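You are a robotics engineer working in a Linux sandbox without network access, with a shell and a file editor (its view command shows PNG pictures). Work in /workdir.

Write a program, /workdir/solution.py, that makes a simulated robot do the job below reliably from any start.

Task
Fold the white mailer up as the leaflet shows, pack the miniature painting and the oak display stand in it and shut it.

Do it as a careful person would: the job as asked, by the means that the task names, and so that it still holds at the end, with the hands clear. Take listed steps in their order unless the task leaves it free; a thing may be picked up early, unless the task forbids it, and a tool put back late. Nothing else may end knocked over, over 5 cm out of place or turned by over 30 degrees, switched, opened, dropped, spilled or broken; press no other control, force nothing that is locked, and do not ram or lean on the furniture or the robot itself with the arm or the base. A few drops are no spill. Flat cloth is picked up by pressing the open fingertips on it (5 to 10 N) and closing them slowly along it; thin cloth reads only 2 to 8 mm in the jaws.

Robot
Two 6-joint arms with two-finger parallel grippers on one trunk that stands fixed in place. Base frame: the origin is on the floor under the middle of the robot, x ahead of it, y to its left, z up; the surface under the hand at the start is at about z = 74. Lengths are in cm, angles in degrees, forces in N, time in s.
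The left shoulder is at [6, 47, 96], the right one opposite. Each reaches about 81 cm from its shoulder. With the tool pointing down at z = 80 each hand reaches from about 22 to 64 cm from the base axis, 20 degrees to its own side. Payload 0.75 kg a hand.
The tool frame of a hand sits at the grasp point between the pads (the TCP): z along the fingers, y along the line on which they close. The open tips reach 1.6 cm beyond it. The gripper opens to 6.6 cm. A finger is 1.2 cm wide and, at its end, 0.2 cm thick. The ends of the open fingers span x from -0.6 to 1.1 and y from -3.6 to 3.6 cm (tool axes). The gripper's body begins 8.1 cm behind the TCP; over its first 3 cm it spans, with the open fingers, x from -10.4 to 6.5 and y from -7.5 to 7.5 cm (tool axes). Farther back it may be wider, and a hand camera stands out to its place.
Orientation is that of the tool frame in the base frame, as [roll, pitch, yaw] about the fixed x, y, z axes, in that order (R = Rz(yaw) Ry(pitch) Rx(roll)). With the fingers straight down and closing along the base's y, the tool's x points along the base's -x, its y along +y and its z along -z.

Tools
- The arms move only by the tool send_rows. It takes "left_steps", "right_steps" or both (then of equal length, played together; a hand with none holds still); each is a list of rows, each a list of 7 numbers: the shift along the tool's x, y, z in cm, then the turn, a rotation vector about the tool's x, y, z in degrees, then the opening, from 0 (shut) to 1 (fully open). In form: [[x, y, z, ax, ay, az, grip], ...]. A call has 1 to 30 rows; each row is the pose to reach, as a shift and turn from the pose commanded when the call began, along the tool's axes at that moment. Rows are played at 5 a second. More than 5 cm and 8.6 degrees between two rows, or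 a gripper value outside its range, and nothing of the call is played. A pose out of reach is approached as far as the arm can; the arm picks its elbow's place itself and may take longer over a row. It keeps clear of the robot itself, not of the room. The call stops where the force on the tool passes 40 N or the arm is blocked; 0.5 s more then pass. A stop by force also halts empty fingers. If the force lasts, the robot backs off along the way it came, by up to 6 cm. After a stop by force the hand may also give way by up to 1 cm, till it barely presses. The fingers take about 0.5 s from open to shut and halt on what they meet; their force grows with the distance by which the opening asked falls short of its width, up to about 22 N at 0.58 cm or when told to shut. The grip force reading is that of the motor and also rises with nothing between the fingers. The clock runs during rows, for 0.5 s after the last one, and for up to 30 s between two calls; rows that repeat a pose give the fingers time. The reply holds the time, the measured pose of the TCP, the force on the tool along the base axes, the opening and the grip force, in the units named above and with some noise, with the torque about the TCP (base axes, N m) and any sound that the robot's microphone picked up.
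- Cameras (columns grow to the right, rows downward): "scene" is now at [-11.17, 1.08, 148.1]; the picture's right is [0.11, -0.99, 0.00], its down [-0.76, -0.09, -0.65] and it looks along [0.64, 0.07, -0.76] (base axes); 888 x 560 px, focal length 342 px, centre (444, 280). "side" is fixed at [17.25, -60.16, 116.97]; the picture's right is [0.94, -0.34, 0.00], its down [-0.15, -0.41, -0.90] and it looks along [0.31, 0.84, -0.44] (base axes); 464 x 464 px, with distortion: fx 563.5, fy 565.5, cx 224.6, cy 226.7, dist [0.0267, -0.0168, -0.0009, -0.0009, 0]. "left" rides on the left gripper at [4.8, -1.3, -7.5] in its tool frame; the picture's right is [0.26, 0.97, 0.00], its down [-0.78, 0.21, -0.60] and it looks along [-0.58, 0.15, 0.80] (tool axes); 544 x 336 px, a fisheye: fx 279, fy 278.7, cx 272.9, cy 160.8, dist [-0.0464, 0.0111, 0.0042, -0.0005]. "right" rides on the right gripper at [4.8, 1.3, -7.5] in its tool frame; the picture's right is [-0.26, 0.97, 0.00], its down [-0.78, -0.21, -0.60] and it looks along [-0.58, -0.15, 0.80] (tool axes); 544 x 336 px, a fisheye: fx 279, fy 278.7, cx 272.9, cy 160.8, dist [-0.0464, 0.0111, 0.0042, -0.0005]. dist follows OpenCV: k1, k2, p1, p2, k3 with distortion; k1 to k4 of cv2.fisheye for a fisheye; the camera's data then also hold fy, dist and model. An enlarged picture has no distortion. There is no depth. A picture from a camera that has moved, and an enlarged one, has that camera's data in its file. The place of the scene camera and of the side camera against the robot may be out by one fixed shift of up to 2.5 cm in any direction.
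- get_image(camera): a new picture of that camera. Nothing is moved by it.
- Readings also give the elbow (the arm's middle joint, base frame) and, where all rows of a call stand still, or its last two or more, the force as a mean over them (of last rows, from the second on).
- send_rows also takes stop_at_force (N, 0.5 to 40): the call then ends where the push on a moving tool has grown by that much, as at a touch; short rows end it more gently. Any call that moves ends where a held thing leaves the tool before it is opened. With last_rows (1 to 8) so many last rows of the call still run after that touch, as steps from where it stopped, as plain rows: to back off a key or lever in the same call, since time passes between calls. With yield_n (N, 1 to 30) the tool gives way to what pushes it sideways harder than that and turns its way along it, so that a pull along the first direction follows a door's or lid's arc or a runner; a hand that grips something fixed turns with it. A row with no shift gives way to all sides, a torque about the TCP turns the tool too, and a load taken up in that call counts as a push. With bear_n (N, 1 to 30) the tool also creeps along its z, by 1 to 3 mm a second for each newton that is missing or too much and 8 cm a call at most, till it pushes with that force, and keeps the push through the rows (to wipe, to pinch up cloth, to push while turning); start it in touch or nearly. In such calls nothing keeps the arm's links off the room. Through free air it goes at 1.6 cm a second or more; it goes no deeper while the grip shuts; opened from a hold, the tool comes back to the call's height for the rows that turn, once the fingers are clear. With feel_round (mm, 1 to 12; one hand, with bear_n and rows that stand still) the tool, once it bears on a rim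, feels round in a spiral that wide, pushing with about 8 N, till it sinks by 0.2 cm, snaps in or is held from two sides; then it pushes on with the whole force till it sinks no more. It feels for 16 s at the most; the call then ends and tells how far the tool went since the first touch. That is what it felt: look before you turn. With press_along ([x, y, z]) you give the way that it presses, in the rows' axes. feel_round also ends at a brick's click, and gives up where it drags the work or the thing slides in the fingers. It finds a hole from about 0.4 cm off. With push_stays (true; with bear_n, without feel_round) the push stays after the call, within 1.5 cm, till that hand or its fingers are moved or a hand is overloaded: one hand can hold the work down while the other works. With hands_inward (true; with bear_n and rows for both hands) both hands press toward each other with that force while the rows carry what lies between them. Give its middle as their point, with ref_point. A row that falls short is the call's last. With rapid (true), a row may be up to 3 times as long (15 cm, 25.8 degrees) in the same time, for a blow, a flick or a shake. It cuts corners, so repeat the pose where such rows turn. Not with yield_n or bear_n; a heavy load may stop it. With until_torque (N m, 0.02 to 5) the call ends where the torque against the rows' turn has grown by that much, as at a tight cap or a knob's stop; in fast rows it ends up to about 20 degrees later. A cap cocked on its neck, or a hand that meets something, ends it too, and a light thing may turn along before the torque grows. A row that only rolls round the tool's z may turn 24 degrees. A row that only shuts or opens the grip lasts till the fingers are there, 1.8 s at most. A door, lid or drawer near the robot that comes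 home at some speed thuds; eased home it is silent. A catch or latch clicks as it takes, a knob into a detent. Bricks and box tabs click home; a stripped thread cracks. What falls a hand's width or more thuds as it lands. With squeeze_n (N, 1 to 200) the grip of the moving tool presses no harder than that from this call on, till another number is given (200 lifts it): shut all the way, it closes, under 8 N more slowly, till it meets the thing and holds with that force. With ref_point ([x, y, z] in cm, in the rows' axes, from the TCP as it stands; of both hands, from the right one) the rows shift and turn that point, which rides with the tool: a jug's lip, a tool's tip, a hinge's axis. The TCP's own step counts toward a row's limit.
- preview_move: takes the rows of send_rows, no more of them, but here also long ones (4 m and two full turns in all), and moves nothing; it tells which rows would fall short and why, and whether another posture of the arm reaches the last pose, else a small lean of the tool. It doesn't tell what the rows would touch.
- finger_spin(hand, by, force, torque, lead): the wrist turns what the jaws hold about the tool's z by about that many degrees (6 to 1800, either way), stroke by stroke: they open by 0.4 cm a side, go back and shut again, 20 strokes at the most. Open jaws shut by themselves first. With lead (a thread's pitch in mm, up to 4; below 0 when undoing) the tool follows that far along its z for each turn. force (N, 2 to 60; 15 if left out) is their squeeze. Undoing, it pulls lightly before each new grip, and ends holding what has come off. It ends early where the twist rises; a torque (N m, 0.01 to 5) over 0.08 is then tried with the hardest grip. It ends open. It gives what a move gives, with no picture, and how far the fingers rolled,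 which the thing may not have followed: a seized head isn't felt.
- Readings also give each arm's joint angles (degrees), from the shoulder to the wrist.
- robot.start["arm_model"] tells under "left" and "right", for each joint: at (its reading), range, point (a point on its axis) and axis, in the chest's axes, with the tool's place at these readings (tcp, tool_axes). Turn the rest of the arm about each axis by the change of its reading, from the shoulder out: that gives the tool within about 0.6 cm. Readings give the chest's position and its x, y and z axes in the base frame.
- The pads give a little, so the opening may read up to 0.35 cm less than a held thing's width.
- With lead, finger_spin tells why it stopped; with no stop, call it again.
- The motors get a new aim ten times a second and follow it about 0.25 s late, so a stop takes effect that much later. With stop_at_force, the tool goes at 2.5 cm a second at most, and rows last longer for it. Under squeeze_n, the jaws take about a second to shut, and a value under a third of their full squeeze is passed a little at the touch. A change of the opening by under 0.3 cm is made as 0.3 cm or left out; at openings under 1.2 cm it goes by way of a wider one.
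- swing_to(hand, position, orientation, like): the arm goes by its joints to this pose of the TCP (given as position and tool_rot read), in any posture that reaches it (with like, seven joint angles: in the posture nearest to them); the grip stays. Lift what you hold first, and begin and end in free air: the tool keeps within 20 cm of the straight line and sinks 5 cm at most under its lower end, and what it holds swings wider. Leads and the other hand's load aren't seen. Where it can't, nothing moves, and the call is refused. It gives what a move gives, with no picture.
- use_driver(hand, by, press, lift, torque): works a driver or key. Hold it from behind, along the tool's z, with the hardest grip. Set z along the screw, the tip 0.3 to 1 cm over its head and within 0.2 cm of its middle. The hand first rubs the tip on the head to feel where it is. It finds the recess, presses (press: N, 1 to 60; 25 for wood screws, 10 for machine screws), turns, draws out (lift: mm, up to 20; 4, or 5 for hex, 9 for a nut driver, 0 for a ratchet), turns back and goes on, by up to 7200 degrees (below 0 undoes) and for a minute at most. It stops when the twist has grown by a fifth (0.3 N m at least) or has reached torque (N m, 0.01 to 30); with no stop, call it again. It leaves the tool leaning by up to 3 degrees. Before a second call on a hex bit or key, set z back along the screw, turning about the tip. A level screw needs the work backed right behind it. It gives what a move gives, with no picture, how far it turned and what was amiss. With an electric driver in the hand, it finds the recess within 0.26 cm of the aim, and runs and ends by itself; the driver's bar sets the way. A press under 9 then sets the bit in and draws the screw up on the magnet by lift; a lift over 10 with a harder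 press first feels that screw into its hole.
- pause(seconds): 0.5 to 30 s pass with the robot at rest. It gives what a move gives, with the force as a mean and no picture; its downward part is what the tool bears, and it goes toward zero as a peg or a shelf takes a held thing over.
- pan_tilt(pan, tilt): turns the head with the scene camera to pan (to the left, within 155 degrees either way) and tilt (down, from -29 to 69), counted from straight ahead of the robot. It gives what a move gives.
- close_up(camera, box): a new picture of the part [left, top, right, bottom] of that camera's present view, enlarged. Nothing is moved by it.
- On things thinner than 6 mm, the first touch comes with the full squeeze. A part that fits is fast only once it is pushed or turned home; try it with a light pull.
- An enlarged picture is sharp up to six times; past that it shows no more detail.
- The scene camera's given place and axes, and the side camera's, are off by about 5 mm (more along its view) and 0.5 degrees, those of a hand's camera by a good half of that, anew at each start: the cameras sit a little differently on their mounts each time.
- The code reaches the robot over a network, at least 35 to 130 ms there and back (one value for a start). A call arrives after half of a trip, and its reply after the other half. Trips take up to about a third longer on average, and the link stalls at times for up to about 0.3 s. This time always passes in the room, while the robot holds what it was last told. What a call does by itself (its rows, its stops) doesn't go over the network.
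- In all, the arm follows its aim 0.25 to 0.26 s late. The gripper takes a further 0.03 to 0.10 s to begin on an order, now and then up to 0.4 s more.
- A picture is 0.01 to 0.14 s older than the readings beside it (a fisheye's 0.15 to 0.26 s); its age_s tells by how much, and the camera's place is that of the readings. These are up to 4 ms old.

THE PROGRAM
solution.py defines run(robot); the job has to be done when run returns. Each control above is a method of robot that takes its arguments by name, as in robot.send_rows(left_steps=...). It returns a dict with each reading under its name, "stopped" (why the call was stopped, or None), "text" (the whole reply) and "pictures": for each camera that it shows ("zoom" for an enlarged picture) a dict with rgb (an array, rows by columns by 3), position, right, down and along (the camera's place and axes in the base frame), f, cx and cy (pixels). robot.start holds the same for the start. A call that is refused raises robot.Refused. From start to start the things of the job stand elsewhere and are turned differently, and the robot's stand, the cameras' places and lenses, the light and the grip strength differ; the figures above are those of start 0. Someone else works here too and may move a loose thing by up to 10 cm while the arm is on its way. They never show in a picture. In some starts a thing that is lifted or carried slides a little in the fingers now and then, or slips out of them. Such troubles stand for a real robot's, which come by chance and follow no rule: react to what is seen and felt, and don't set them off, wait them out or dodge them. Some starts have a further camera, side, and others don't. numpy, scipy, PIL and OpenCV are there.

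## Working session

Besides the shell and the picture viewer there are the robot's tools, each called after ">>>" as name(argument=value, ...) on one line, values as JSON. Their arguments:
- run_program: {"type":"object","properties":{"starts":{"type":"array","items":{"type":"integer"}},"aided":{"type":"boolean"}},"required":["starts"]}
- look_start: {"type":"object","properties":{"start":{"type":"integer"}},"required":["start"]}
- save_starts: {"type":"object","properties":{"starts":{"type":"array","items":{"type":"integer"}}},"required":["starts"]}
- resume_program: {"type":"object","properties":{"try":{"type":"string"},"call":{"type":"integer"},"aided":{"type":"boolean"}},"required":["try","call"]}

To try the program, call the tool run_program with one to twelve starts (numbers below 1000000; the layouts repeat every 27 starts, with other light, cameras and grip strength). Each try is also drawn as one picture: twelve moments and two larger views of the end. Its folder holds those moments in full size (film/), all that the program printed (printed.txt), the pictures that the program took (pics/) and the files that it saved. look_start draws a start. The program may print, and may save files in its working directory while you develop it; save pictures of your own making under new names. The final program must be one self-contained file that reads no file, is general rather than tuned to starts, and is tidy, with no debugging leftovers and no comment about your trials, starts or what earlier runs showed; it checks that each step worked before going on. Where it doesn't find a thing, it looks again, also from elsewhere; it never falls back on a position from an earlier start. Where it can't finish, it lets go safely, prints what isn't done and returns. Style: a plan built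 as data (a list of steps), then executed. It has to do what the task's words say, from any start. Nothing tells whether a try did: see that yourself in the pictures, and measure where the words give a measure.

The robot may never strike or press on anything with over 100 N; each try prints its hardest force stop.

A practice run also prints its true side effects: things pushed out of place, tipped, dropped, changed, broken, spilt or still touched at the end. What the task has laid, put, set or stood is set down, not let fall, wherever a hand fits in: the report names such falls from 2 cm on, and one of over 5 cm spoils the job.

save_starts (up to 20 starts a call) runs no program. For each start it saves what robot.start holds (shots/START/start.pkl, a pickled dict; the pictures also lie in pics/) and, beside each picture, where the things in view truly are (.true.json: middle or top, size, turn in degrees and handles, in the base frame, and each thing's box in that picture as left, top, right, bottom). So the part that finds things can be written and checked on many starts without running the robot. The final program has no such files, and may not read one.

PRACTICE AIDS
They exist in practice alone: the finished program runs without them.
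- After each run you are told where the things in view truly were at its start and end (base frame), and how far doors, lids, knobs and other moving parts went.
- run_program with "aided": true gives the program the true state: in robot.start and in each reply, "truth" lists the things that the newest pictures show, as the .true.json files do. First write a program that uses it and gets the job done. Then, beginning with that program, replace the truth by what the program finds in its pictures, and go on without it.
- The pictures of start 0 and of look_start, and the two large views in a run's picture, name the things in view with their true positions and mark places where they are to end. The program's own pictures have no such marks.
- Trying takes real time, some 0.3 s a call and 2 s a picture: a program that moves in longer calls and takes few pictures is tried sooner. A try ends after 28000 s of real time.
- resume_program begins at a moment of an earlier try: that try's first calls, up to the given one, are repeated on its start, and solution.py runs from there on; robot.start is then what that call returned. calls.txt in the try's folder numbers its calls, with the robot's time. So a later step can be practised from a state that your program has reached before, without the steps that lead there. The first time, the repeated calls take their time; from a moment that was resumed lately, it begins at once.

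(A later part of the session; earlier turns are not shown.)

```bash
cd /workdir && cat dev/hands.py && cat dev/plan.py
```

```text
# ---------------------------------------------------------------- moves that several steps share
HINGE, WALL = 5.65, 5.9
SPRING = 0.015                                                # N cm per degree, for each cm of a crease
CREEP = 15                                                    # seconds till a held crease has given all that it will
LENGTH = {name: np.ptp(CREASES[name], axis=0).max()+1 for name in CREASES}
WALLS, WINGS = ('front', 'back'), ('left wing', 'right wing')
EARS = {side: (f'{side} front ear', f'{side} back ear') for side in HANDS}


def rest(angle):
    """Where a crease springs back to after it was held at this angle."""
    return 0.73*(angle-25)


def span(start, end, step=6):
    return np.linspace(start, end, int(abs(end-start)/step)+2)


class Hands(Eyes):
    """Places and tool axes are given here in the mailer's frame."""

    def aim(self, at, R, gap=OPEN, side=0, push=0., bite=0.):
        return Aim(self.origin+self.axes@np.array(at, float), self.axes@R, gap, side, -push*UP, bite)

    def beside(self, aim, *shifts):
        return [aim.shifted(self.axes@np.array(shift, float)) for shift in shifts]

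    def against(self, name, angle, spot, R, gap=0., side=0, off=0., force=0., **creases):
        """The aim that puts a finger on a panel's outer face, with its tip over spot, when the panel is folded to angle."""
        axes, origin = placed({**self.state, name: angle, **creases})[name]
        aim = Aim(origin+axes@[*spot, 0], self.axes@R, gap, side, force*axes[:, 2])
        points = (aim.outline()-origin)@axes
        return aim.shifted(-axes[:, 2]*(np.max(points[over(name, points), 2], initial=0)+THICK/2+off))

    def arc(self, name, keys, start, end, **more):
        """Aims that push a panel from one angle to another. keys has, for some angles, the spot to push on and the tool's axes."""
        aims, (_, crease, out, _) = [], PANELS[name]
        for angle in span(start, end):
            at = np.interp(angle, [key[0] for key in keys], range(len(keys)))
            i = min(int(at), len(keys)-2)
            (_, a, A), (_, b, B) = keys[i:i+2]
            spot = np.array(a)+(at-i)*(np.array(b)-a)
            force = SPRING*LENGTH[name]*np.clip(min(angle-self.angle(name), angle/2), 0, None)/((spot-crease)@out)
            aims.append(self.against(name, angle, spot, blend(A, B, at-i), force=force, **more))
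        return aims

    def across(self, name, spot, along, x, gap, out=0., push=0., **creases):
        """The aim that has a panel between the jaws, which point along a direction in it; out draws them back."""
        axes, origin = placed({**self.state, **creases})[name]
        R = axes@frame([*along, 0], x)
        return Aim(origin+axes@[*spot, 0]-out*R[:, 2], R, gap, 0, -push*UP, 1.5*(gap <= THICK))

    def pinch(self, hand, aim, squeeze=22):
        self.grip(hand, aim, squeeze)
        if not aim.gap-0.35 < self.arms[hand].gap < aim.gap+0.5 or self.arms[hand].gap < 0.12:
            raise Failed(f'the {hand} hand did not get hold of the card')

    def rise(self, *hands, height=14.):
        aims = {hand: self.arms[hand].aim.eased() for hand in hands}
        self.move({hand: [aim, aim.shifted(max(TABLE+height-aim.at[2], 0)*UP)] for hand, aim in aims.items()}, step=3.)

    def away(self, hand):
        return Aim(np.array([36, 2-29*SIDE[hand], TABLE+19]), frame([0, 0.3*SIDE[hand], -1], [-1, -SIDE[hand], 0]))

    def aside(self, *hands):
        ways = {hand: self.away(hand) for hand in hands if np.linalg.norm(self.arms[hand].miss(self.away(hand))) > 3}
        if ways:
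            self.travel(ways)

    def stow(self):
        """Clears the scene camera's view of the whole table."""
        for hand in HANDS:
            self.swing(hand, Aim(np.array([30, -42*SIDE[hand], TABLE+30]), frame(-UP, -X)))

    def withdraw(self, hand):
        """Takes a hand away from wherever it is: it lets go, backs out, rises and leaves to its side."""
        s, now = SIDE[hand], self.arms[hand].now()
        if self.state and now.at[2] < TABLE+25 and np.linalg.norm(now.at-self.away(hand).at) > 3:
            loose = replace(now, gap=min(now.gap+1.5, OPEN)*(now.gap > 0.12))
            self.move({hand: loose}, hold=2)
            out = loose.shifted(-7*now.R[:, 2]+0.5*UP, gap=OPEN if 0.12 < now.gap < 2 else loose.gap)
            high = out.shifted(max(TABLE+12-out.at[2], 0)*UP)
            clear = self.beside(high, [s*max(21-s*(high.at-self.origin)@self.axes[:, 0], 0), 0, 4])[0]
            for aim in (out, high, clear):
                if self.arms[hand].cramp(aim) < 2:
                    self.move({hand: aim})
        self.swing(hand, self.away(hand))

    def survey(self, creases=()):
        """Measures the mailer. If it isn't where it was left, it is sought with the hands out of view, and then by their cameras."""
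        for camera in (None, 'scene', *HANDS):
            if camera == 'scene':
                self.stow()
            elif camera:
                self.swing(camera, self.away(camera))
            if camera:
                self.search_mailer(camera)
            if self.state and self.measure(creases):
                return
        raise Failed('the mailer cannot be found')

    def land(self, hands, at, height=THICK):
        """Sets fingers down lightly, and learns their height from the touch. at(hand, z, push) gives the aims."""
        self.move({hand: at(hand, height+1, 0) for hand in hands}, free=True)
        self.move({hand: [at(hand, height, 0), at(hand, height, 4)] for hand in hands}, step=0.4)
        for hand in hands:
            self.touched(hand, height)

    def hold(self, hand, spot, R, push=15., gap=0.):
        """Presses the mailer's floor down with the fingertips."""
        def at(_, z, push):
            return self.aim([*spot, z], R, gap, push=push)
        self.travel({hand: at(hand, 9, 0)})
        self.confirm(hand)
        self.land([hand], at)
        self.move({hand: at(hand, THICK, push)})

    def steady(self, hand):
        self.hold(hand, (SIDE[hand]*3.6, -2.2), pose(SIDE[hand], 17, -3, 180), 12)

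    def box_grip(self, hand, gap, z=3.6, **more):
        return self.aim([SIDE[hand]*8.97, -2.4, z], pose(SIDE[hand], 0, -20, 90), gap, **more)

    def hold_box(self, hand):
        """Holds the mailer by a finished side wall."""
        self.travel({hand: self.box_grip(hand, 3.5, 10)})
        self.confirm(hand)
        self.move({hand: self.box_grip(hand, 3.5)}, free=True)
        self.pinch(hand, self.box_grip(hand, 1., bite=1.5))
        self.move({hand: self.box_grip(hand, 1., bite=1.5, push=8)})

    def free_box(self, hand):
        self.move({hand: [self.box_grip(hand, 1., bite=1.5), self.box_grip(hand, 3.5)]}, hold=2)
        self.move({hand: self.box_grip(hand, 3.5, 10)})

    def press_side(self, hand, y, push):
        """Holds the mailer down by the top of a side wall."""
        s = SIDE[hand]

        def at(x, z, push=0.):
            return self.aim([s*x, y, z], pose(s, 45, 0, -90), 0, push=push)
        self.travel({hand: at(15, 10)})
        self.confirm(hand, {'lid': 3, 'tuck': 8, **dict.fromkeys(WINGS, 5)})
        self.move({hand: [at(11, 7.5), at(9.05, 7)]}, free=True)
        self.move({hand: [at(9.05, 6.3), at(9.05, 6.3, push)]}, step=0.5)
        if self.arms[hand].now().at[2] < TABLE+5.6:
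            raise Failed(f'the {hand} hand slid off the wall')

    def leave(self, hand):
        aim = self.arms[hand].aim.eased()
        self.move({hand: self.beside(aim, [0, 0, 0], [0, 0, 0.5], [SIDE[hand]*7, 0, 4])})

    def place(self, station):
        """Slides the mailer to where both hands can do the next step."""
        goal = dict(zip(PLACE, station))
        for _ in range(3):
            there = all(abs(goal[k]-self.state[k]) < room for k, room in zip(PLACE, (0.9, 2, 5)))
            if there or not self.locked and any(self.angle(f'{side} outer') > 10 for side in HANDS):
                return
            if self.locked:
                self.shove(max(self.locked), goal)
            else:
                self.drag(goal)
            self.aside(*HANDS)
            self.survey()

    def shove(self, hand, goal):
        self.hold_box(hand)
        self.state.update(goal)
        self.move({hand: self.box_grip(hand, 1., bite=1.5, push=3)}, step=0.8, spin=3)
        self.free_box(hand)

    def drag(self, goal):
        """Slides the blank under the shut fingers of both hands, or of one where the other cannot reach it."""
        standing = self.angle('front') > 20
        spots = [(13, -2), (12.5, 0), (12.5, -3), (12.5, 3), (11.5, 8.5), (11.5, -8.5)][:1 if self.angle('back') > 66 else 2 if standing else None]

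        def choose(hand, spots, goal):
            s, ends = SIDE[hand], [placed(state)['floor'] for state in (self.state, goal)]
            leans = [(12, 0)] if standing else product((12, 25), (0, -15, 15))
            return min(((0.01*abs(y)+self.arms[hand].cramp(*(Aim(p+R@[s*x, y, 0], R@tool) for R, p in ends)), (s*x, y), tool)
                        for (x, y), tool in product(spots, [pose(s, *lean, 0) for lean in leans])), key=lambda way: way[0])
        ways = {hand: choose(hand, spots, goal) for hand in HANDS}
        if max(way[0] for way in ways.values()) > 3:
            goal = {**goal, 'yaw': self.state['yaw']}
            ways = dict([min(((hand, choose(hand, [(0, 0)], goal)) for hand in HANDS), key=lambda way: way[1][0])])

        def at(hand, z, push):
            return self.aim([*ways[hand][1], z], ways[hand][2], 0, push=push)
        self.travel({hand: at(hand, 9, 0) for hand in ways})
        self.confirm(min(ways))
        self.land(ways, at)
        self.move({hand: at(hand, THICK, 7) for hand in ways})
        self.state.update(goal)
        self.move({hand: at(hand, THICK, 7) for hand in ways}, step=0.8, spin=3)
        misses = {hand: np.clip(self.arms[hand].miss(self.arms[hand].aim), -1.5, 1.5)*[1, 1, 0] for hand in ways}
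        self.move({hand: self.arms[hand].aim.shifted(miss) for hand, miss in misses.items()}, step=0.5)
        self.move({hand: at(hand, THICK, 0) for hand in ways})
        self.rise(*ways, height=8)


# ---------------------------------------------------------------- packing
LOW_GRIP = 0.45                                               # height of the fingertips beside a thing that is taken


class Job(Folder):
    load = None                                               # the thing in a hand

    def find(self, thing):
        """Where a thing lies. It is sought with the hands aside, then with them out of view, then by its hand's camera."""
        state = self.spot(thing, 'scene')
        if not state:
            self.stow()
            state = self.spot(thing, 'scene')
        for x in (34, 46, 54):
            if not state:
                self.swing(thing.hand, Aim(np.array([x, thing.parking[1], TABLE+20]), frame([0.3, 0, -1], -X)))
                state = self.spot(thing, thing.hand)
        if not state:
            raise Failed(f'the {thing.name} cannot be found')
        self.aside(*HANDS)
        return state

    def over_thing(self, state, grip, out=0., up=0., **more):
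        """The aim for taking a thing, drawn back by out and raised by up; grip gives the tool's axes in the thing's frame."""
        R = rot('z', state['yaw'])@grip
        return Aim(np.array([state['x'], state['y'], TABLE+LOW_GRIP+up])-out*R[:, 2], R, **more)

    def take(self, thing, state, grip):
        hand, arm, width = thing.hand, self.arms[thing.hand], thing.size[1]
        self.travel({hand: self.over_thing(state, grip, 8, 3)})
        for out in (8, 4):
            self.move({hand: self.over_thing(state, grip, out)}, free=True)
            seen = self.spot(thing, hand, state)
            if not seen or np.hypot(seen['x']-state['x'], seen['y']-state['y']) > 2.5:
                raise Failed(f'the {thing.name} is not where it was')
            state.update(seen, yaw=(seen['yaw']-state['yaw']+90) % 180-90+state['yaw'])
        self.move({hand: self.over_thing(state, grip, 2.2)}, free=True)
        self.move({hand: self.over_thing(state, grip)}, step=0.7)
        if arm.miss(arm.aim)[2] < -0.7:
            raise Failed(f'a finger came down on the {thing.name}')
        self.grip(hand, self.over_thing(state, grip, gap=width, bite=1.5), 16)
        self.load = thing
        self.check_grip()

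    def check_grip(self):
        thing = self.load
        if abs(self.arms[thing.hand].gap-thing.size[1]+0.1) > 0.45:
            self.load = None
            raise Failed(f'the {thing.name} is not in the hand')

    def let_go(self, gap):
        hand, self.load = self.load.hand, None
        self.move({hand: replace(self.arms[hand].now(), gap=gap)}, hold=2)
        self.move({hand: self.arms[hand].aim.shifted(3*UP)}, step=1.)
        self.rise(hand, height=12)

    def set_down(self):
        """Puts what is held on the table, beside the mailer."""
        hand = self.load.hand
        aim = self.arms[hand].aim.eased()
        x = SIDE[hand]*(aim.at-self.origin)@self.axes[:, 0]
        if x < 20 and self.angle('front') > 20:
            self.rise(hand, height=9)
            self.move({hand: self.beside(self.arms[hand].aim, [SIDE[hand]*(20-x), -2, 0])})
        aim = self.arms[hand].aim
        self.move({hand: aim.shifted((TABLE+LOW_GRIP-aim.at[2])*UP)}, step=1.)
        self.let_go(OPEN)

    def packing_grip(self, thing, state):
        """The grip that will lay a thing in the mailer from front to back, and how cramped it is where the thing lies."""
        grips = [rot('z', turned)@pose(SIDE[thing.hand], 0, -15, 90) for turned in (90, -90)]
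        cramps = [self.arms[thing.hand].cramp(*(self.over_thing(state, grip, out) for out in (9, 0))) for grip in grips]
        return grips[np.argmin(cramps)], min(cramps)

    def park(self, thing):
        """Moves a thing, just above the table, to where the folding leaves it alone and it is easy to take."""
        hand, state = thing.hand, self.find(thing)
        inmost = np.min(-SIDE[hand]*(np.concatenate(thing.faces(state))[:, 1]-thing.parking[1]))
        if inmost > -2 and self.packing_grip(thing, state)[1] < 0.3:
            return

        def carry(grip, turned):
            ends = [[state[k] for k in PLACE], [*thing.parking, state['yaw']+turned]]
            return [self.over_thing(dict(zip(PLACE, at)), grip, 0, 1.5, gap=thing.size[1], bite=1.5) for at in np.linspace(*ends, 12)]

        def cost(way):
            along, across, spin, turned = way
            cramp = self.arms[hand].cramp(*carry(pose(1, along, across, spin), turned))
            return cramp+abs(along)/300+abs(across)/40+abs(turned)/1000
        ways = product((0, 15, -15, 30, -30, 40, -40), (0, 10, -10), (0, 180), (-state['yaw'] % 180, -state['yaw'] % 180-180))
        *lean, turned = min(ways, key=cost)
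        self.take(thing, state, pose(1, *lean))
        self.rise(hand, height=LOW_GRIP+1.5)
        path = carry(pose(1, *lean), turned)
        self.move({hand: path}, free=True)
        self.check_grip()
        self.move({hand: path[-1].shifted(-1.5*UP)}, step=0.5)
        self.let_go(OPEN)

    def in_box(self, state):
        x, y, _ = (np.array([state['x'], state['y'], TABLE])-self.origin)@self.axes
        return abs(x) < 8.5 and abs(y) < 5.5

    def pack(self, thing):
        hand, s, state = thing.hand, SIDE[thing.hand], self.find(thing)
        if self.in_box(state):
            return
        if self.packing_grip(thing, state)[1] > 1:
            self.park(thing)
            self.aside(hand)
            state = self.find(thing)
        self.take(thing, state, self.packing_grip(thing, state)[0])

        def at(x, y, z):
            return self.aim([x, y, z], pose(s, 0, -15, 90), thing.size[1], bite=1.5)
        x, y = thing.seat
        self.rise(hand, height=3)
        self.check_grip()
        ways = (self.arms[hand].aim, at(s*24.5, -6, 4))
        self.travel({hand: [*(replace(aim, R=frame(-UP, aim.R[:, 0])) for aim in ways), at(s*21, -4, 4)]})      # upright, it needs less room to turn
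        self.check_grip()
        self.move({hand: [at(s*18, -4, 8.5), at(s*13, -3, 9)]}, step=3., free=True)
        self.confirm(hand)
        self.move({hand: at(x, -2, 8.5)}, free=True)
        y -= self.slide(thing)
        self.move({hand: at(x, y, 7.5)}, step=1., free=True)
        self.check_grip()
        self.move({hand: at(x, y, LOW_GRIP+THICK)}, step=0.7)
        if self.arms[hand].miss(self.arms[hand].aim)[2] < -1.3:
            raise Failed(f'the {thing.name} does not go down into the mailer')
        self.let_go(thing.size[1]+0.6)
        self.aside(hand)
        self.survey()
        if not self.in_box(self.find(thing)):
            raise Failed(f'the {thing.name} is not in the mailer')

    def slide(self, thing):
        """How far a thing that is held over the mailer sits toward the lid in the jaws."""
        view, tip = self.view(thing.hand, self.picture(thing.hand))[0], self.arms[thing.hand].now().at
        state = dict(zip('xyz', tip+(thing.size[2]/2-LOW_GRIP)*UP), yaw=self.state['yaw']+90)
        state = thing.fit(view, state, dict(x=0.3, y=0.3, z=0.2, yaw=1, pitch=4))
        return (thing.pose(state)[0]-tip)@self.axes[:, 1]

    def retreat(self):
        """Sets down what is held and takes the hands away, the one that moved last first."""
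        for hand in self.order[::-1]:
            for _ in range(3):
                try:
                    if self.load and self.load.hand == hand:
                        self.set_down()
                    self.withdraw(hand)
                    break
                except Failed as trouble:
                    print(f'Taking the {hand} hand away: {trouble}')


# ---------------------------------------------------------------- the plan
@dataclass
class Step:
    what: str
    do: Callable
    args: tuple = ()
    station: tuple = None                                     # x, y and yaw that the mailer needs for it
    goal: dict = field(default_factory=dict)                  # the least angles at which creases have to stay after it
    also: tuple = ()                                          # other creases that it may move
    most: float = 180                                         # the angle that the goal's creases must not stay over
    tabs: tuple = ()                                          # the side whose tabs have to be heard to click


PAINTING = Thing('miniature painting', (10, 5, 1.8), 0., 'left', (42, 49), (-2.75, 0.6))
STAND = Thing('oak display stand', (7, 4.2, 1.7), -0.48, 'right', (48, -25.5), (3.2, 0.8))
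NEAR, TURNED, MIDDLE = (33, 1, -90), (33.3, 9, -65), (37.5, 4, -90)
TRIES = 5
PLAN = [
    Step('find the mailer', Job.begin),
    Step('move the stand clear of the folding', Job.park, (STAND,)),
    Step('move the painting clear of the folding', Job.park, (PAINTING,)),
    Step('lift the left side off the table', Job.lift_side, ('left',), NEAR, {'left inner': 15}),
    Step('lift the right side off the table', Job.lift_side, ('right',), NEAR, {'right inner': 15}),
    Step('lift the left wing off the table', Job.lift_wing, (), TURNED, {'left wing': 5}),
    Step('lift the front wall off the table', Job.lift_front, (53,), TURNED, {'front': 6}),
    Step('raise the front wall', Job.lift_front, (116,), TURNED, {'front': 52}),
    Step('fold the front wall up', Job.fold_front, (), TURNED, {'front': 72}),
    Step('raise the back wall', Job.raise_back, (), TURNED, {'back': 48}),
    Step('fold the back wall up', Job.fold_back, (), MIDDLE, {'back': 76}, ('front',)),
    Step('flatten the left wing again', Job.flatten_wing, (), MIDDLE, {'left wing': -15}, WALLS, 3),
    Step('fold the right ears in', Job.fold_ears, ('right',), MIDDLE, dict.fromkeys(EARS['right'], 75), WALLS),
    Step('fold the left ears in', Job.fold_ears, ('left',), MIDDLE, dict.fromkeys(EARS['left'], 75), WALLS),
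    Step('fold and lock the left side', Job.lock_side, ('left',), MIDDLE, {'left outer': 82}, WALLS+EARS['right'], tabs=('left',)),
    Step('push the right ears back in', Job.fold_ears, ('right',), MIDDLE, dict.fromkeys(EARS['right'], 75), WALLS),
    Step('fold and lock the right side', Job.lock_side, ('right',), MIDDLE, {'right outer': 82}, WALLS, tabs=('right',)),
    Step('pack the painting', Job.pack, (PAINTING,), MIDDLE),
    Step('pack the stand', Job.pack, (STAND,), MIDDLE),
    Step('fold the tuck flap', Job.fold_tuck, (), MIDDLE, {'tuck': 35}, ('lid',)),
    Step('bend the right wing', Job.bend_wing, ('right',), MIDDLE, {'right wing': 58}, ('lid',)),
    Step('bend the left wing', Job.bend_wing, ('left',), MIDDLE, {'left wing': 58}, ('lid',)),
    Step('fold the right wing in', Job.fold_wing, ('right',), MIDDLE, {'right wing': 88}, ('lid', 'tuck')),
    Step('fold the left wing in', Job.fold_wing, ('left',), MIDDLE, {'left wing': 88}, ('lid', 'tuck')),
    Step('shut the lid', Job.shut, (), MIDDLE, {'lid': 86})]


def carry_out(job, step):
    """Does a step, and does it again till it is seen to have worked. Tells whether it has."""
    creases = [name for name in PANELS if name in (*step.also, *step.goal)]

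    def short():
        return ([f'the {name} is at {job.angle(name):.0f} degrees' for name, least in step.goal.items() if not least <= job.angle(name) <= step.most]
                + [f'the {side} tabs have not clicked' for side in step.tabs if side not in job.locked])
    for attempt in range(TRIES):
        try:
            if attempt and job.scene:
                job.survey(creases)
            if short() or not step.goal:
                job.anchor()
                if step.station:
                    job.place(step.station)
                step.do(job, *step.args)
                job.aside(*HANDS)
                job.survey(creases)
            if short():
                raise Failed(', '.join(short()))
            return True
        except Failed as trouble:
            print(f'Try {attempt+1} to {step.what}: {trouble}')
            job.retreat()
    return False


def run(robot):
    job = Job(robot)
    for i, step in enumerate(PLAN):
        if not carry_out(job, step):
            print('Not done:', '; '.join(left.what for left in PLAN[i:]))
            return
    print('The mailer is folded, packed and shut.')
```

```bash
cd /workdir && cat dev/core.py
```

```text
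"""Folds the white mailer as its leaflet shows, packs the painting and the stand, and shuts the lid.

Card springs back, so each crease is bent past its goal and held there for a while. The mailer is tracked as a model of hinged
panels whose edges are laid on the pictures; the same fits tell the errors of the cameras and of the arms' joints.
The mailer's frame has its origin on the table under the middle of its floor, X to the right and Y toward the lid.
"""
import re
import warnings
from dataclasses import dataclass, field, replace
from functools import cached_property
from itertools import product
from typing import Callable

import cv2
import numpy as np
from scipy.spatial.transform import Rotation as Rot

warnings.filterwarnings('ignore', message='Gimbal lock')
HANDS = ('left', 'right')
SIDE = {'left': -1, 'right': 1}
OTHER = {'left': 'right', 'right': 'left'}
TABLE = 74.0
X, Y, UP = np.eye(3)
PLACE = ('x', 'y', 'yaw')
CAMERA = ('cam x', 'cam y', 'cam z', 'cam rx', 'cam ry', 'cam rz')


class Failed(Exception):
    """A move or a look that did not work out."""


# ---------------------------------------------------------------- geometry
def sind(a):
    return np.sin(np.radians(a))


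def cosd(a):
    return np.cos(np.radians(a))


def unit(v):
    return np.array(v, float)/np.linalg.norm(v)


def rot(axis, deg):
    c, s = cosd(deg), sind(deg)
    return np.array({'x': [[1, 0, 0], [0, c, -s], [0, s, c]], 'y': [[c, 0, s], [0, 1, 0], [-s, 0, c]], 'z': [[c, -s, 0], [s, c, 0], [0, 0, 1]]}[axis])


def rotvec(R):
    return np.degrees(Rot.from_matrix(R).as_rotvec())


def turn(v):
    return Rot.from_rotvec(np.radians(v)).as_matrix()


def blend(A, B, f):
    return A@turn(f*rotvec(A.T@B))


def frame(z, x):
    """Tool axes with the fingers along z and the tool's x as near to x as can be."""
    z = unit(z)
    x = unit(np.array(x, float)-z*(np.array(x, float)@z))
    return np.column_stack([x, np.cross(z, x), z])


def pose(s, outward, backward, spin):
    """Tool axes, in the mailer's frame, for a hand that leans to side s and to the lid; spin turns the tool's x from that side to the lid."""
    z = unit([-s*np.tan(np.radians(outward)), -np.tan(np.radians(backward)), -1])
    return turn(np.degrees(np.arccos(-z[2]))*unit(np.cross(-UP, z)+1e-9))@frame(-UP, [s*cosd(spin), sind(spin), 0])


# ---------------------------------------------------------------- the arms
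SHOULDER = {'left': np.array([6., 47, 96]), 'right': np.array([6., -47, 96])}
UPPER, FORE, HAND, CRANK = 30.594, 30.0, 19.97, 11.31
LOW, HIGH = np.array([-175, -104, 13, -174, -104, -174.]), np.array([175, 69.7, 177, 174, 125, 174.])
LAG = np.array([0.17, 1.0, 0.45, 0.2, 0.27, 0.25])            # degrees that friction holds each joint back
SAG = np.array([0, 0.025, 0.015, 0.09, 0.07, 0])              # degrees per cm of the hand's lever
STIFF = np.array([250, 300, 780, 100, 400, 30.])              # N cm per degree
TIP = np.array([0.33, 0, 1.62])                               # between the fingers' ends, in the tool frame
BLOCK = np.array([4.47, 0, -9.12])                            # from there to the edge of the hand camera's block
OPEN = 6.6
BODY = np.array([*product((-3.2, 3.2), (-7.5, 7.5), (-7.2, -10.2)), *product((-10.4, 6.5), (-2.5, 2.5), (-9.4, -14)),
                 *product((-3, 3), (-3, 3), (-23,))])         # corners of the hand, in the tool frame
FURNITURE = np.array([[(-99, -99, 0), (17, 99, 83.3)], [(-99, -99, 0), (99, -36, 91)], [(-99, 61, 0), (99, 99, 200)],
                      [(63, -10, 0), (99, 32, 100)], [(-99, -99, 0), (99, 99, TABLE)]])     # own plate, counter, wall, leaflet, table


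def ik(hand, p, R, near=None):
    """Joint angles for a pose of the TCP, or None."""
    s, w = SIDE[hand], p-HAND*R[:, 2]-SHOULDER[hand]
    d = np.linalg.norm(w)
    if d >= UPPER+FORE:
        return None
    swivel, tilt = np.degrees([np.arctan2(w[1], w[0]), np.arctan2(np.hypot(w[0], w[1]), w[2])])
    a, b = (np.degrees(np.arccos((u*u+d*d-v*v)/(2*u*d))) for u, v in ((UPPER, FORE), (FORE, UPPER)))
    M = (rot('z', swivel)@rot('y', tilt+b)).T@R
    wrist = np.degrees([s*np.arctan2(M[1, 2], M[0, 2]), np.arccos(np.clip(M[2, 2], -1, 1)), s*np.arctan2(M[2, 1], -M[2, 0])])
    q = np.array([s*swivel, tilt-a-CRANK, a+b+CRANK, *wrist])
    if near is None:
        return q
    return min(((v-near+180) % 360-180+near for v in (q, flip(q))), key=lambda v: np.abs(v-near).sum())


def flip(q):
    """The same pose with the wrist bent the other way."""
    return (q*[1, 1, 1, 1, -1, 1]+[180, 180, 180, 0, 180, 0]) % 360-180


def within(q):
    return q is not None and bool(np.all(q >= LOW) and np.all(q <= HIGH))


def chain(hand, q):
    """The TCP, the tool's axes, and a point and the axis of every joint."""
    s, shoulder = SIDE[hand], SHOULDER[hand]
    base = rot('z', s*q[0])
    fore = base@rot('y', q[1]+q[2])
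    rolled = fore@rot('z', s*q[3])
    R = rolled@rot('y', q[4])@rot('z', s*q[5])
    elbow = shoulder+UPPER*(base@rot('y', q[1]+CRANK))[:, 2]
    wrist = elbow+FORE*fore[:, 2]
    return (wrist+HAND*R[:, 2], R, np.array([shoulder, shoulder, elbow, wrist, wrist, wrist]),
            np.array([s*UP, base[:, 1], base[:, 1], s*fore[:, 2], rolled[:, 1], s*R[:, 2]]))


@dataclass
class Aim:
    """Where a hand is to be: at is the end of the finger on the tool's side (-1 or 1; 0 for between the two)."""
    at: np.ndarray
    R: np.ndarray
    gap: float = OPEN
    side: int = 0
    push: np.ndarray = field(default_factory=lambda: np.zeros(3))     # the force that it is to bear with
    bite: float = 0.                                                  # how much narrower than gap the jaws are told to go

    def tip(self, side=0):
        return self.at+self.R[:, 1]*(side-self.side)*self.gap/2

    def shifted(self, by, **changes):
        return replace(self, at=self.at+by, **changes)

    def eased(self, **changes):
        return replace(self, push=np.zeros(3), **changes)

    def outline(self):
        """Points on the edges of the finger that is meant, or of both."""
        b = np.arange(0, 5.8, 0.15)
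        return np.concatenate([np.column_stack([x, s*y, -b])@self.R.T+self.tip(s) for s in ([self.side] if self.side else [-1, 1])
                               for x in (-0.52-0.32*b, 0.52+0.19*b) for y in (0.08*b, 0.1+0.45*b)])

    def toward(self, goal, f):
        at, gap, push, bite = (a+f*(b-a) for a, b in ((self.tip(goal.side), goal.at), (self.gap, goal.gap), (self.push, goal.push), (self.bite, goal.bite)))
        return Aim(at, blend(self.R, goal.R, f), gap, goal.side, push, bite)


class Arm:
    """One arm's readings, and what is known of their errors."""

    def __init__(self, rig, name):
        self.rig, self.name = rig, name
        self.offset = np.zeros(6)                                     # from the read to the true joint angles
        self.trail = np.array([-LAG, LAG])                            # what a joint trails by, going up and going down
        self.command, self.aim = (*self.read(), self.gap/OPEN), self.now()

    def reading(self, what):
        return np.array(self.rig.last[f'{self.name}_{what}'], float)

    def read(self):
        return self.reading('position'), Rot.from_euler('xyz', self.reading('tool_rot'), degrees=True).as_matrix()

    @property
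    def gap(self):
        return float(self.reading('finger_gap'))

    @property
    def squeeze(self):
        return float(self.reading('gripper_force'))

    def joints(self):
        raw = np.delete(self.reading('joint angles'), 2)
        q = ik(self.name, *self.read(), raw)
        return raw if q is None or np.abs(q-raw).max() > 1.5 else q

    def now(self):
        p, R = chain(self.name, self.joints()+self.offset)[:2]
        return Aim(p+R@TIP, R, self.gap)

    def miss(self, aim):
        return aim.at-self.now().tip(aim.side)

    def solve(self, aim, near=None):
        q = ik(self.name, aim.tip()-aim.R@TIP, aim.R, near)
        return None if q is None else q-self.offset

    def reach(self, aim, near=None):
        q = self.solve(aim, near)
        if not within(q):
            raise Failed(f'the {self.name} hand cannot reach {aim.at.round(1)}')
        return q

    def cramp(self, *aims):
        """0 for an easy path; more the nearer it comes to the end of a joint's range or to the furniture."""
        q, worst = None, 0
        for aim in aims:
            q = self.solve(aim, q)
            if not within(q):
                return np.inf
            body = (aim.tip()+(BODY-TIP)@aim.R.T)[:, None]
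            clear = np.maximum(FURNITURE[:, 0]-body, body-FURNITURE[:, 1]).max(2).min(0)
            room = np.array([*np.minimum(q-LOW, HIGH-q)/15, (q[2]-CRANK)/50, q[4]/25, *clear/3.5])
            worst = max(worst, np.sum(np.clip(1-room, 0, None)**2))
        return worst

    def row(self, aim, q, way):
        """The pose and grip to command so that the soft joints, going this way, end up at q."""
        _, R, points, axes = chain(self.name, q)
        weight, load = (np.sum(np.cross(at-points, force)*axes, 1) for at, force in ((points[3]+9*R[:, 2]-R[:, 0], -UP), (aim.at, aim.push)))
        trail = SAG*weight+self.trail[0]*(1+way)/2+self.trail[1]*(1-way)/2
        return (*chain(self.name, np.clip(q-trail+load/STIFF, LOW, HIGH))[:2], np.clip((aim.gap-aim.bite)/OPEN, 0, 1))

    def rows(self, aims):
        """The rows for some aims, the joint angles at the last, and the way that each joint goes there."""
        q, rows = self.joints(), []
        for aim in aims:
            last, q = q, self.reach(aim, q)
            way = np.clip((q-last)/0.1, -1, 1)
            rows.append(self.row(aim, q, way))
        return rows, q, way


class Rig:
    """Moves the two arms."""

    def __init__(self, robot):
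        self.robot, self.last, self.order = robot, robot.start, list(HANDS)
        self.locking, self.locked = None, set()                       # the side that is being locked, and those whose tabs have clicked
        self.arms = {name: Arm(self, name) for name in HANDS}

    def call(self, control, **arguments):
        try:
            reply = getattr(self.robot, control)(**arguments)
        except self.robot.Refused as refusal:
            raise Failed(f'{control} was refused: {refusal}') from None
        if 'left_position' in reply:
            self.last = reply
        if self.locking and 'click' in reply['text']:
            self.locked.add(self.locking)
        return reply

    def wait(self, seconds):
        end = self.last['time']+seconds
        while self.call('pause', seconds=max(end-self.last['time'], 0.5))['stopped'] and self.last['time'] < end:
            self.anchor()

    def swing_joints(self, arm, p, R, like):
        self.call('swing_to', hand=arm.name, position=p.tolist(), orientation=Rot.from_matrix(R).as_euler('xyz', degrees=True).tolist(),
                  like=np.insert(like, 2, 0).tolist())
        arm.command = p, R, arm.command[2]

    def swing(self, hand, aim, flipped=False):
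        """Goes to an aim joint by joint; flipped bends the wrist the other way."""
        arm = self.arms[hand]
        q = arm.reach(aim)
        if flipped:
            q = arm.reach(aim, flip(q))
        self.swing_joints(arm, *arm.row(aim, q, 0)[:2], q)
        arm.aim = arm.aim.eased(at=aim.tip(), R=aim.R, side=0)
        if self.last['stopped']:
            self.halt(self.last['stopped'])

    def anchor(self):
        """A stop, or a high force, puts the measured pose in place of the commanded one: this commands it anew."""
        for _ in range(3):
            stopped = False
            for arm in self.arms.values():
                try:
                    self.swing_joints(arm, *arm.command[:2], arm.joints())
                    stopped = stopped or self.last['stopped']
                except Failed:
                    arm.command = (*arm.read(), arm.command[2])
            if not stopped:
                return
        for arm in self.arms.values():
            arm.command = (*arm.read(), arm.command[2])

    def halt(self, why):
        for arm in self.arms.values():
            arm.aim = replace(arm.now(), bite=arm.aim.bite)
            arm.command = arm.row(arm.aim, arm.joints(), 0)
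        self.anchor()
        raise Failed(why)

    def send(self, rows, **options):
        """Plays each arm's rows, with further ones between any that lie too far apart."""
        done = {arm: [arm.command] for arm in rows}
        while next(iter(rows.values())):
            if any(np.linalg.norm(r[0][0]-done[arm][-1][0]) > 4.8 or np.linalg.norm(rotvec(done[arm][-1][1].T@r[0][1])) > 8.3
                   for arm, r in rows.items()):
                for arm, r in rows.items():
                    p, R, _ = done[arm][-1]
                    r.insert(0, ((p+r[0][0])/2, blend(R, r[0][1], 0.5), r[0][2]))
            else:
                for arm, r in rows.items():
                    done[arm].append(r.pop(0))
        first, end = 1, len(next(iter(done.values())))
        while first < end:
            last, steps = min(first+30, end), {}
            for arm, r in done.items():
                p0, R0, _ = arm.command
                steps[arm.name+'_steps'] = [[*((p-p0)@R0).tolist(), *rotvec(R0.T@R).tolist(), float(grip)] for p, R, grip in r[first:last]]
            stopped = self.call('send_rows', **steps, **options)['stopped']
            slack = re.search(r'row (\d+).*held thing left', stopped or '')      # card that eases between the fingers counts as such
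            if slack:
                last = min(first+int(slack[1]), last)
            elif stopped or 'out of reach' in self.last['text']:
                self.halt(stopped or 'a pose is out of reach')
            for arm, r in done.items():
                arm.command = r[last-1]
            if slack or any(np.linalg.norm(arm.reading('contact_force')) > 38 for arm in self.arms.values()):
                self.anchor()
            first = last

    def move(self, ways, step=2., spin=5., hold=0, free=False, **options):
        """Takes each hand named in ways through its aims, in step with the other. A free move also shows how the joints trail."""
        self.order.sort(key=lambda hand: hand in ways)
        ways = {self.arms[hand]: way if isinstance(way, list) else [way] for hand, way in ways.items()}
        aims = {arm: [arm.aim] for arm in ways}
        for i in range(max(map(len, ways.values()))):
            legs = {arm: (aims[arm][-1], way[min(i, len(way)-1)]) for arm, way in ways.items()}
            n = int(np.ceil(max(max(np.linalg.norm(b.at-a.tip(b.side))/step, np.linalg.norm(rotvec(a.R.T@b.R))/spin,
                                    np.linalg.norm(b.push-a.push)/10, abs(b.side*(b.gap-a.gap))/0.6, 0.1) for a, b in legs.values())))
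            for arm, (a, b) in legs.items():
                aims[arm] += [a.toward(b, (k+1)/n) for k in range(n)]
        plans, before = {arm: arm.rows(aims[arm][1:]) for arm in ways}, {arm: arm.joints() for arm in ways}
        self.send({arm: rows+rows[-1:]*hold for arm, (rows, _, _) in plans.items()}, **options)
        for arm, (_, q, way) in plans.items():
            arm.aim = aims[arm][-1]
            for j in np.nonzero(free & (np.abs(way) == 1) & (np.abs(arm.joints()-before[arm]) > 0.3))[0]:
                arm.trail[int(way[j] < 0), j] += 0.4*np.clip(arm.joints()[j]-q[j], -0.5, 0.5)

    def travel(self, ways, **options):
        """A move through free air, on which the wrist rolls the way that its range allows."""
        paths = {hand: [] for hand in ways}
        for hand, way in ways.items():
            arm = self.arms[hand]
            start, q = arm.aim, arm.joints()
            for goal in way if isinstance(way, list) else [way]:
                end = arm.reach(goal)
                paths[hand] += [replace(start.toward(goal, f), R=chain(hand, q+f*(end-q)+arm.offset)[1]) for f in (0.25, 0.5, 0.75)]+[goal]
                start, q = goal, end
        self.move(paths, step=4., spin=7.5, free=True, **options)

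    def track(self, hand, aims):
        """Goes from aim to aim, and takes the miss at each into account for the next."""
        miss = np.zeros(3)
        for aim in aims:
            self.move({hand: aim.shifted(miss)}, step=0.6)
            miss += np.clip(0.7*self.arms[hand].miss(aim), -0.3, 0.3)

    def grip(self, hand, aim, squeeze):
        """Closes the jaws, and waits till they stand still."""
        self.move({hand: aim}, squeeze_n=squeeze, hold=3)
        for _ in range(5):
            gap = self.arms[hand].gap
            self.wait(0.5)
            if gap-self.arms[hand].gap < 0.1:
                break

    def firm(self, hand):
        """Pushes on till the hand is where it was aimed."""
        arm = self.arms[hand]
        goal, way = arm.aim, unit(arm.aim.push)
        for _ in range(3):
            if arm.miss(goal)@way > 0.1:
                self.move({hand: arm.aim.shifted(min(arm.miss(goal)@way, 0.6)*way)})
```

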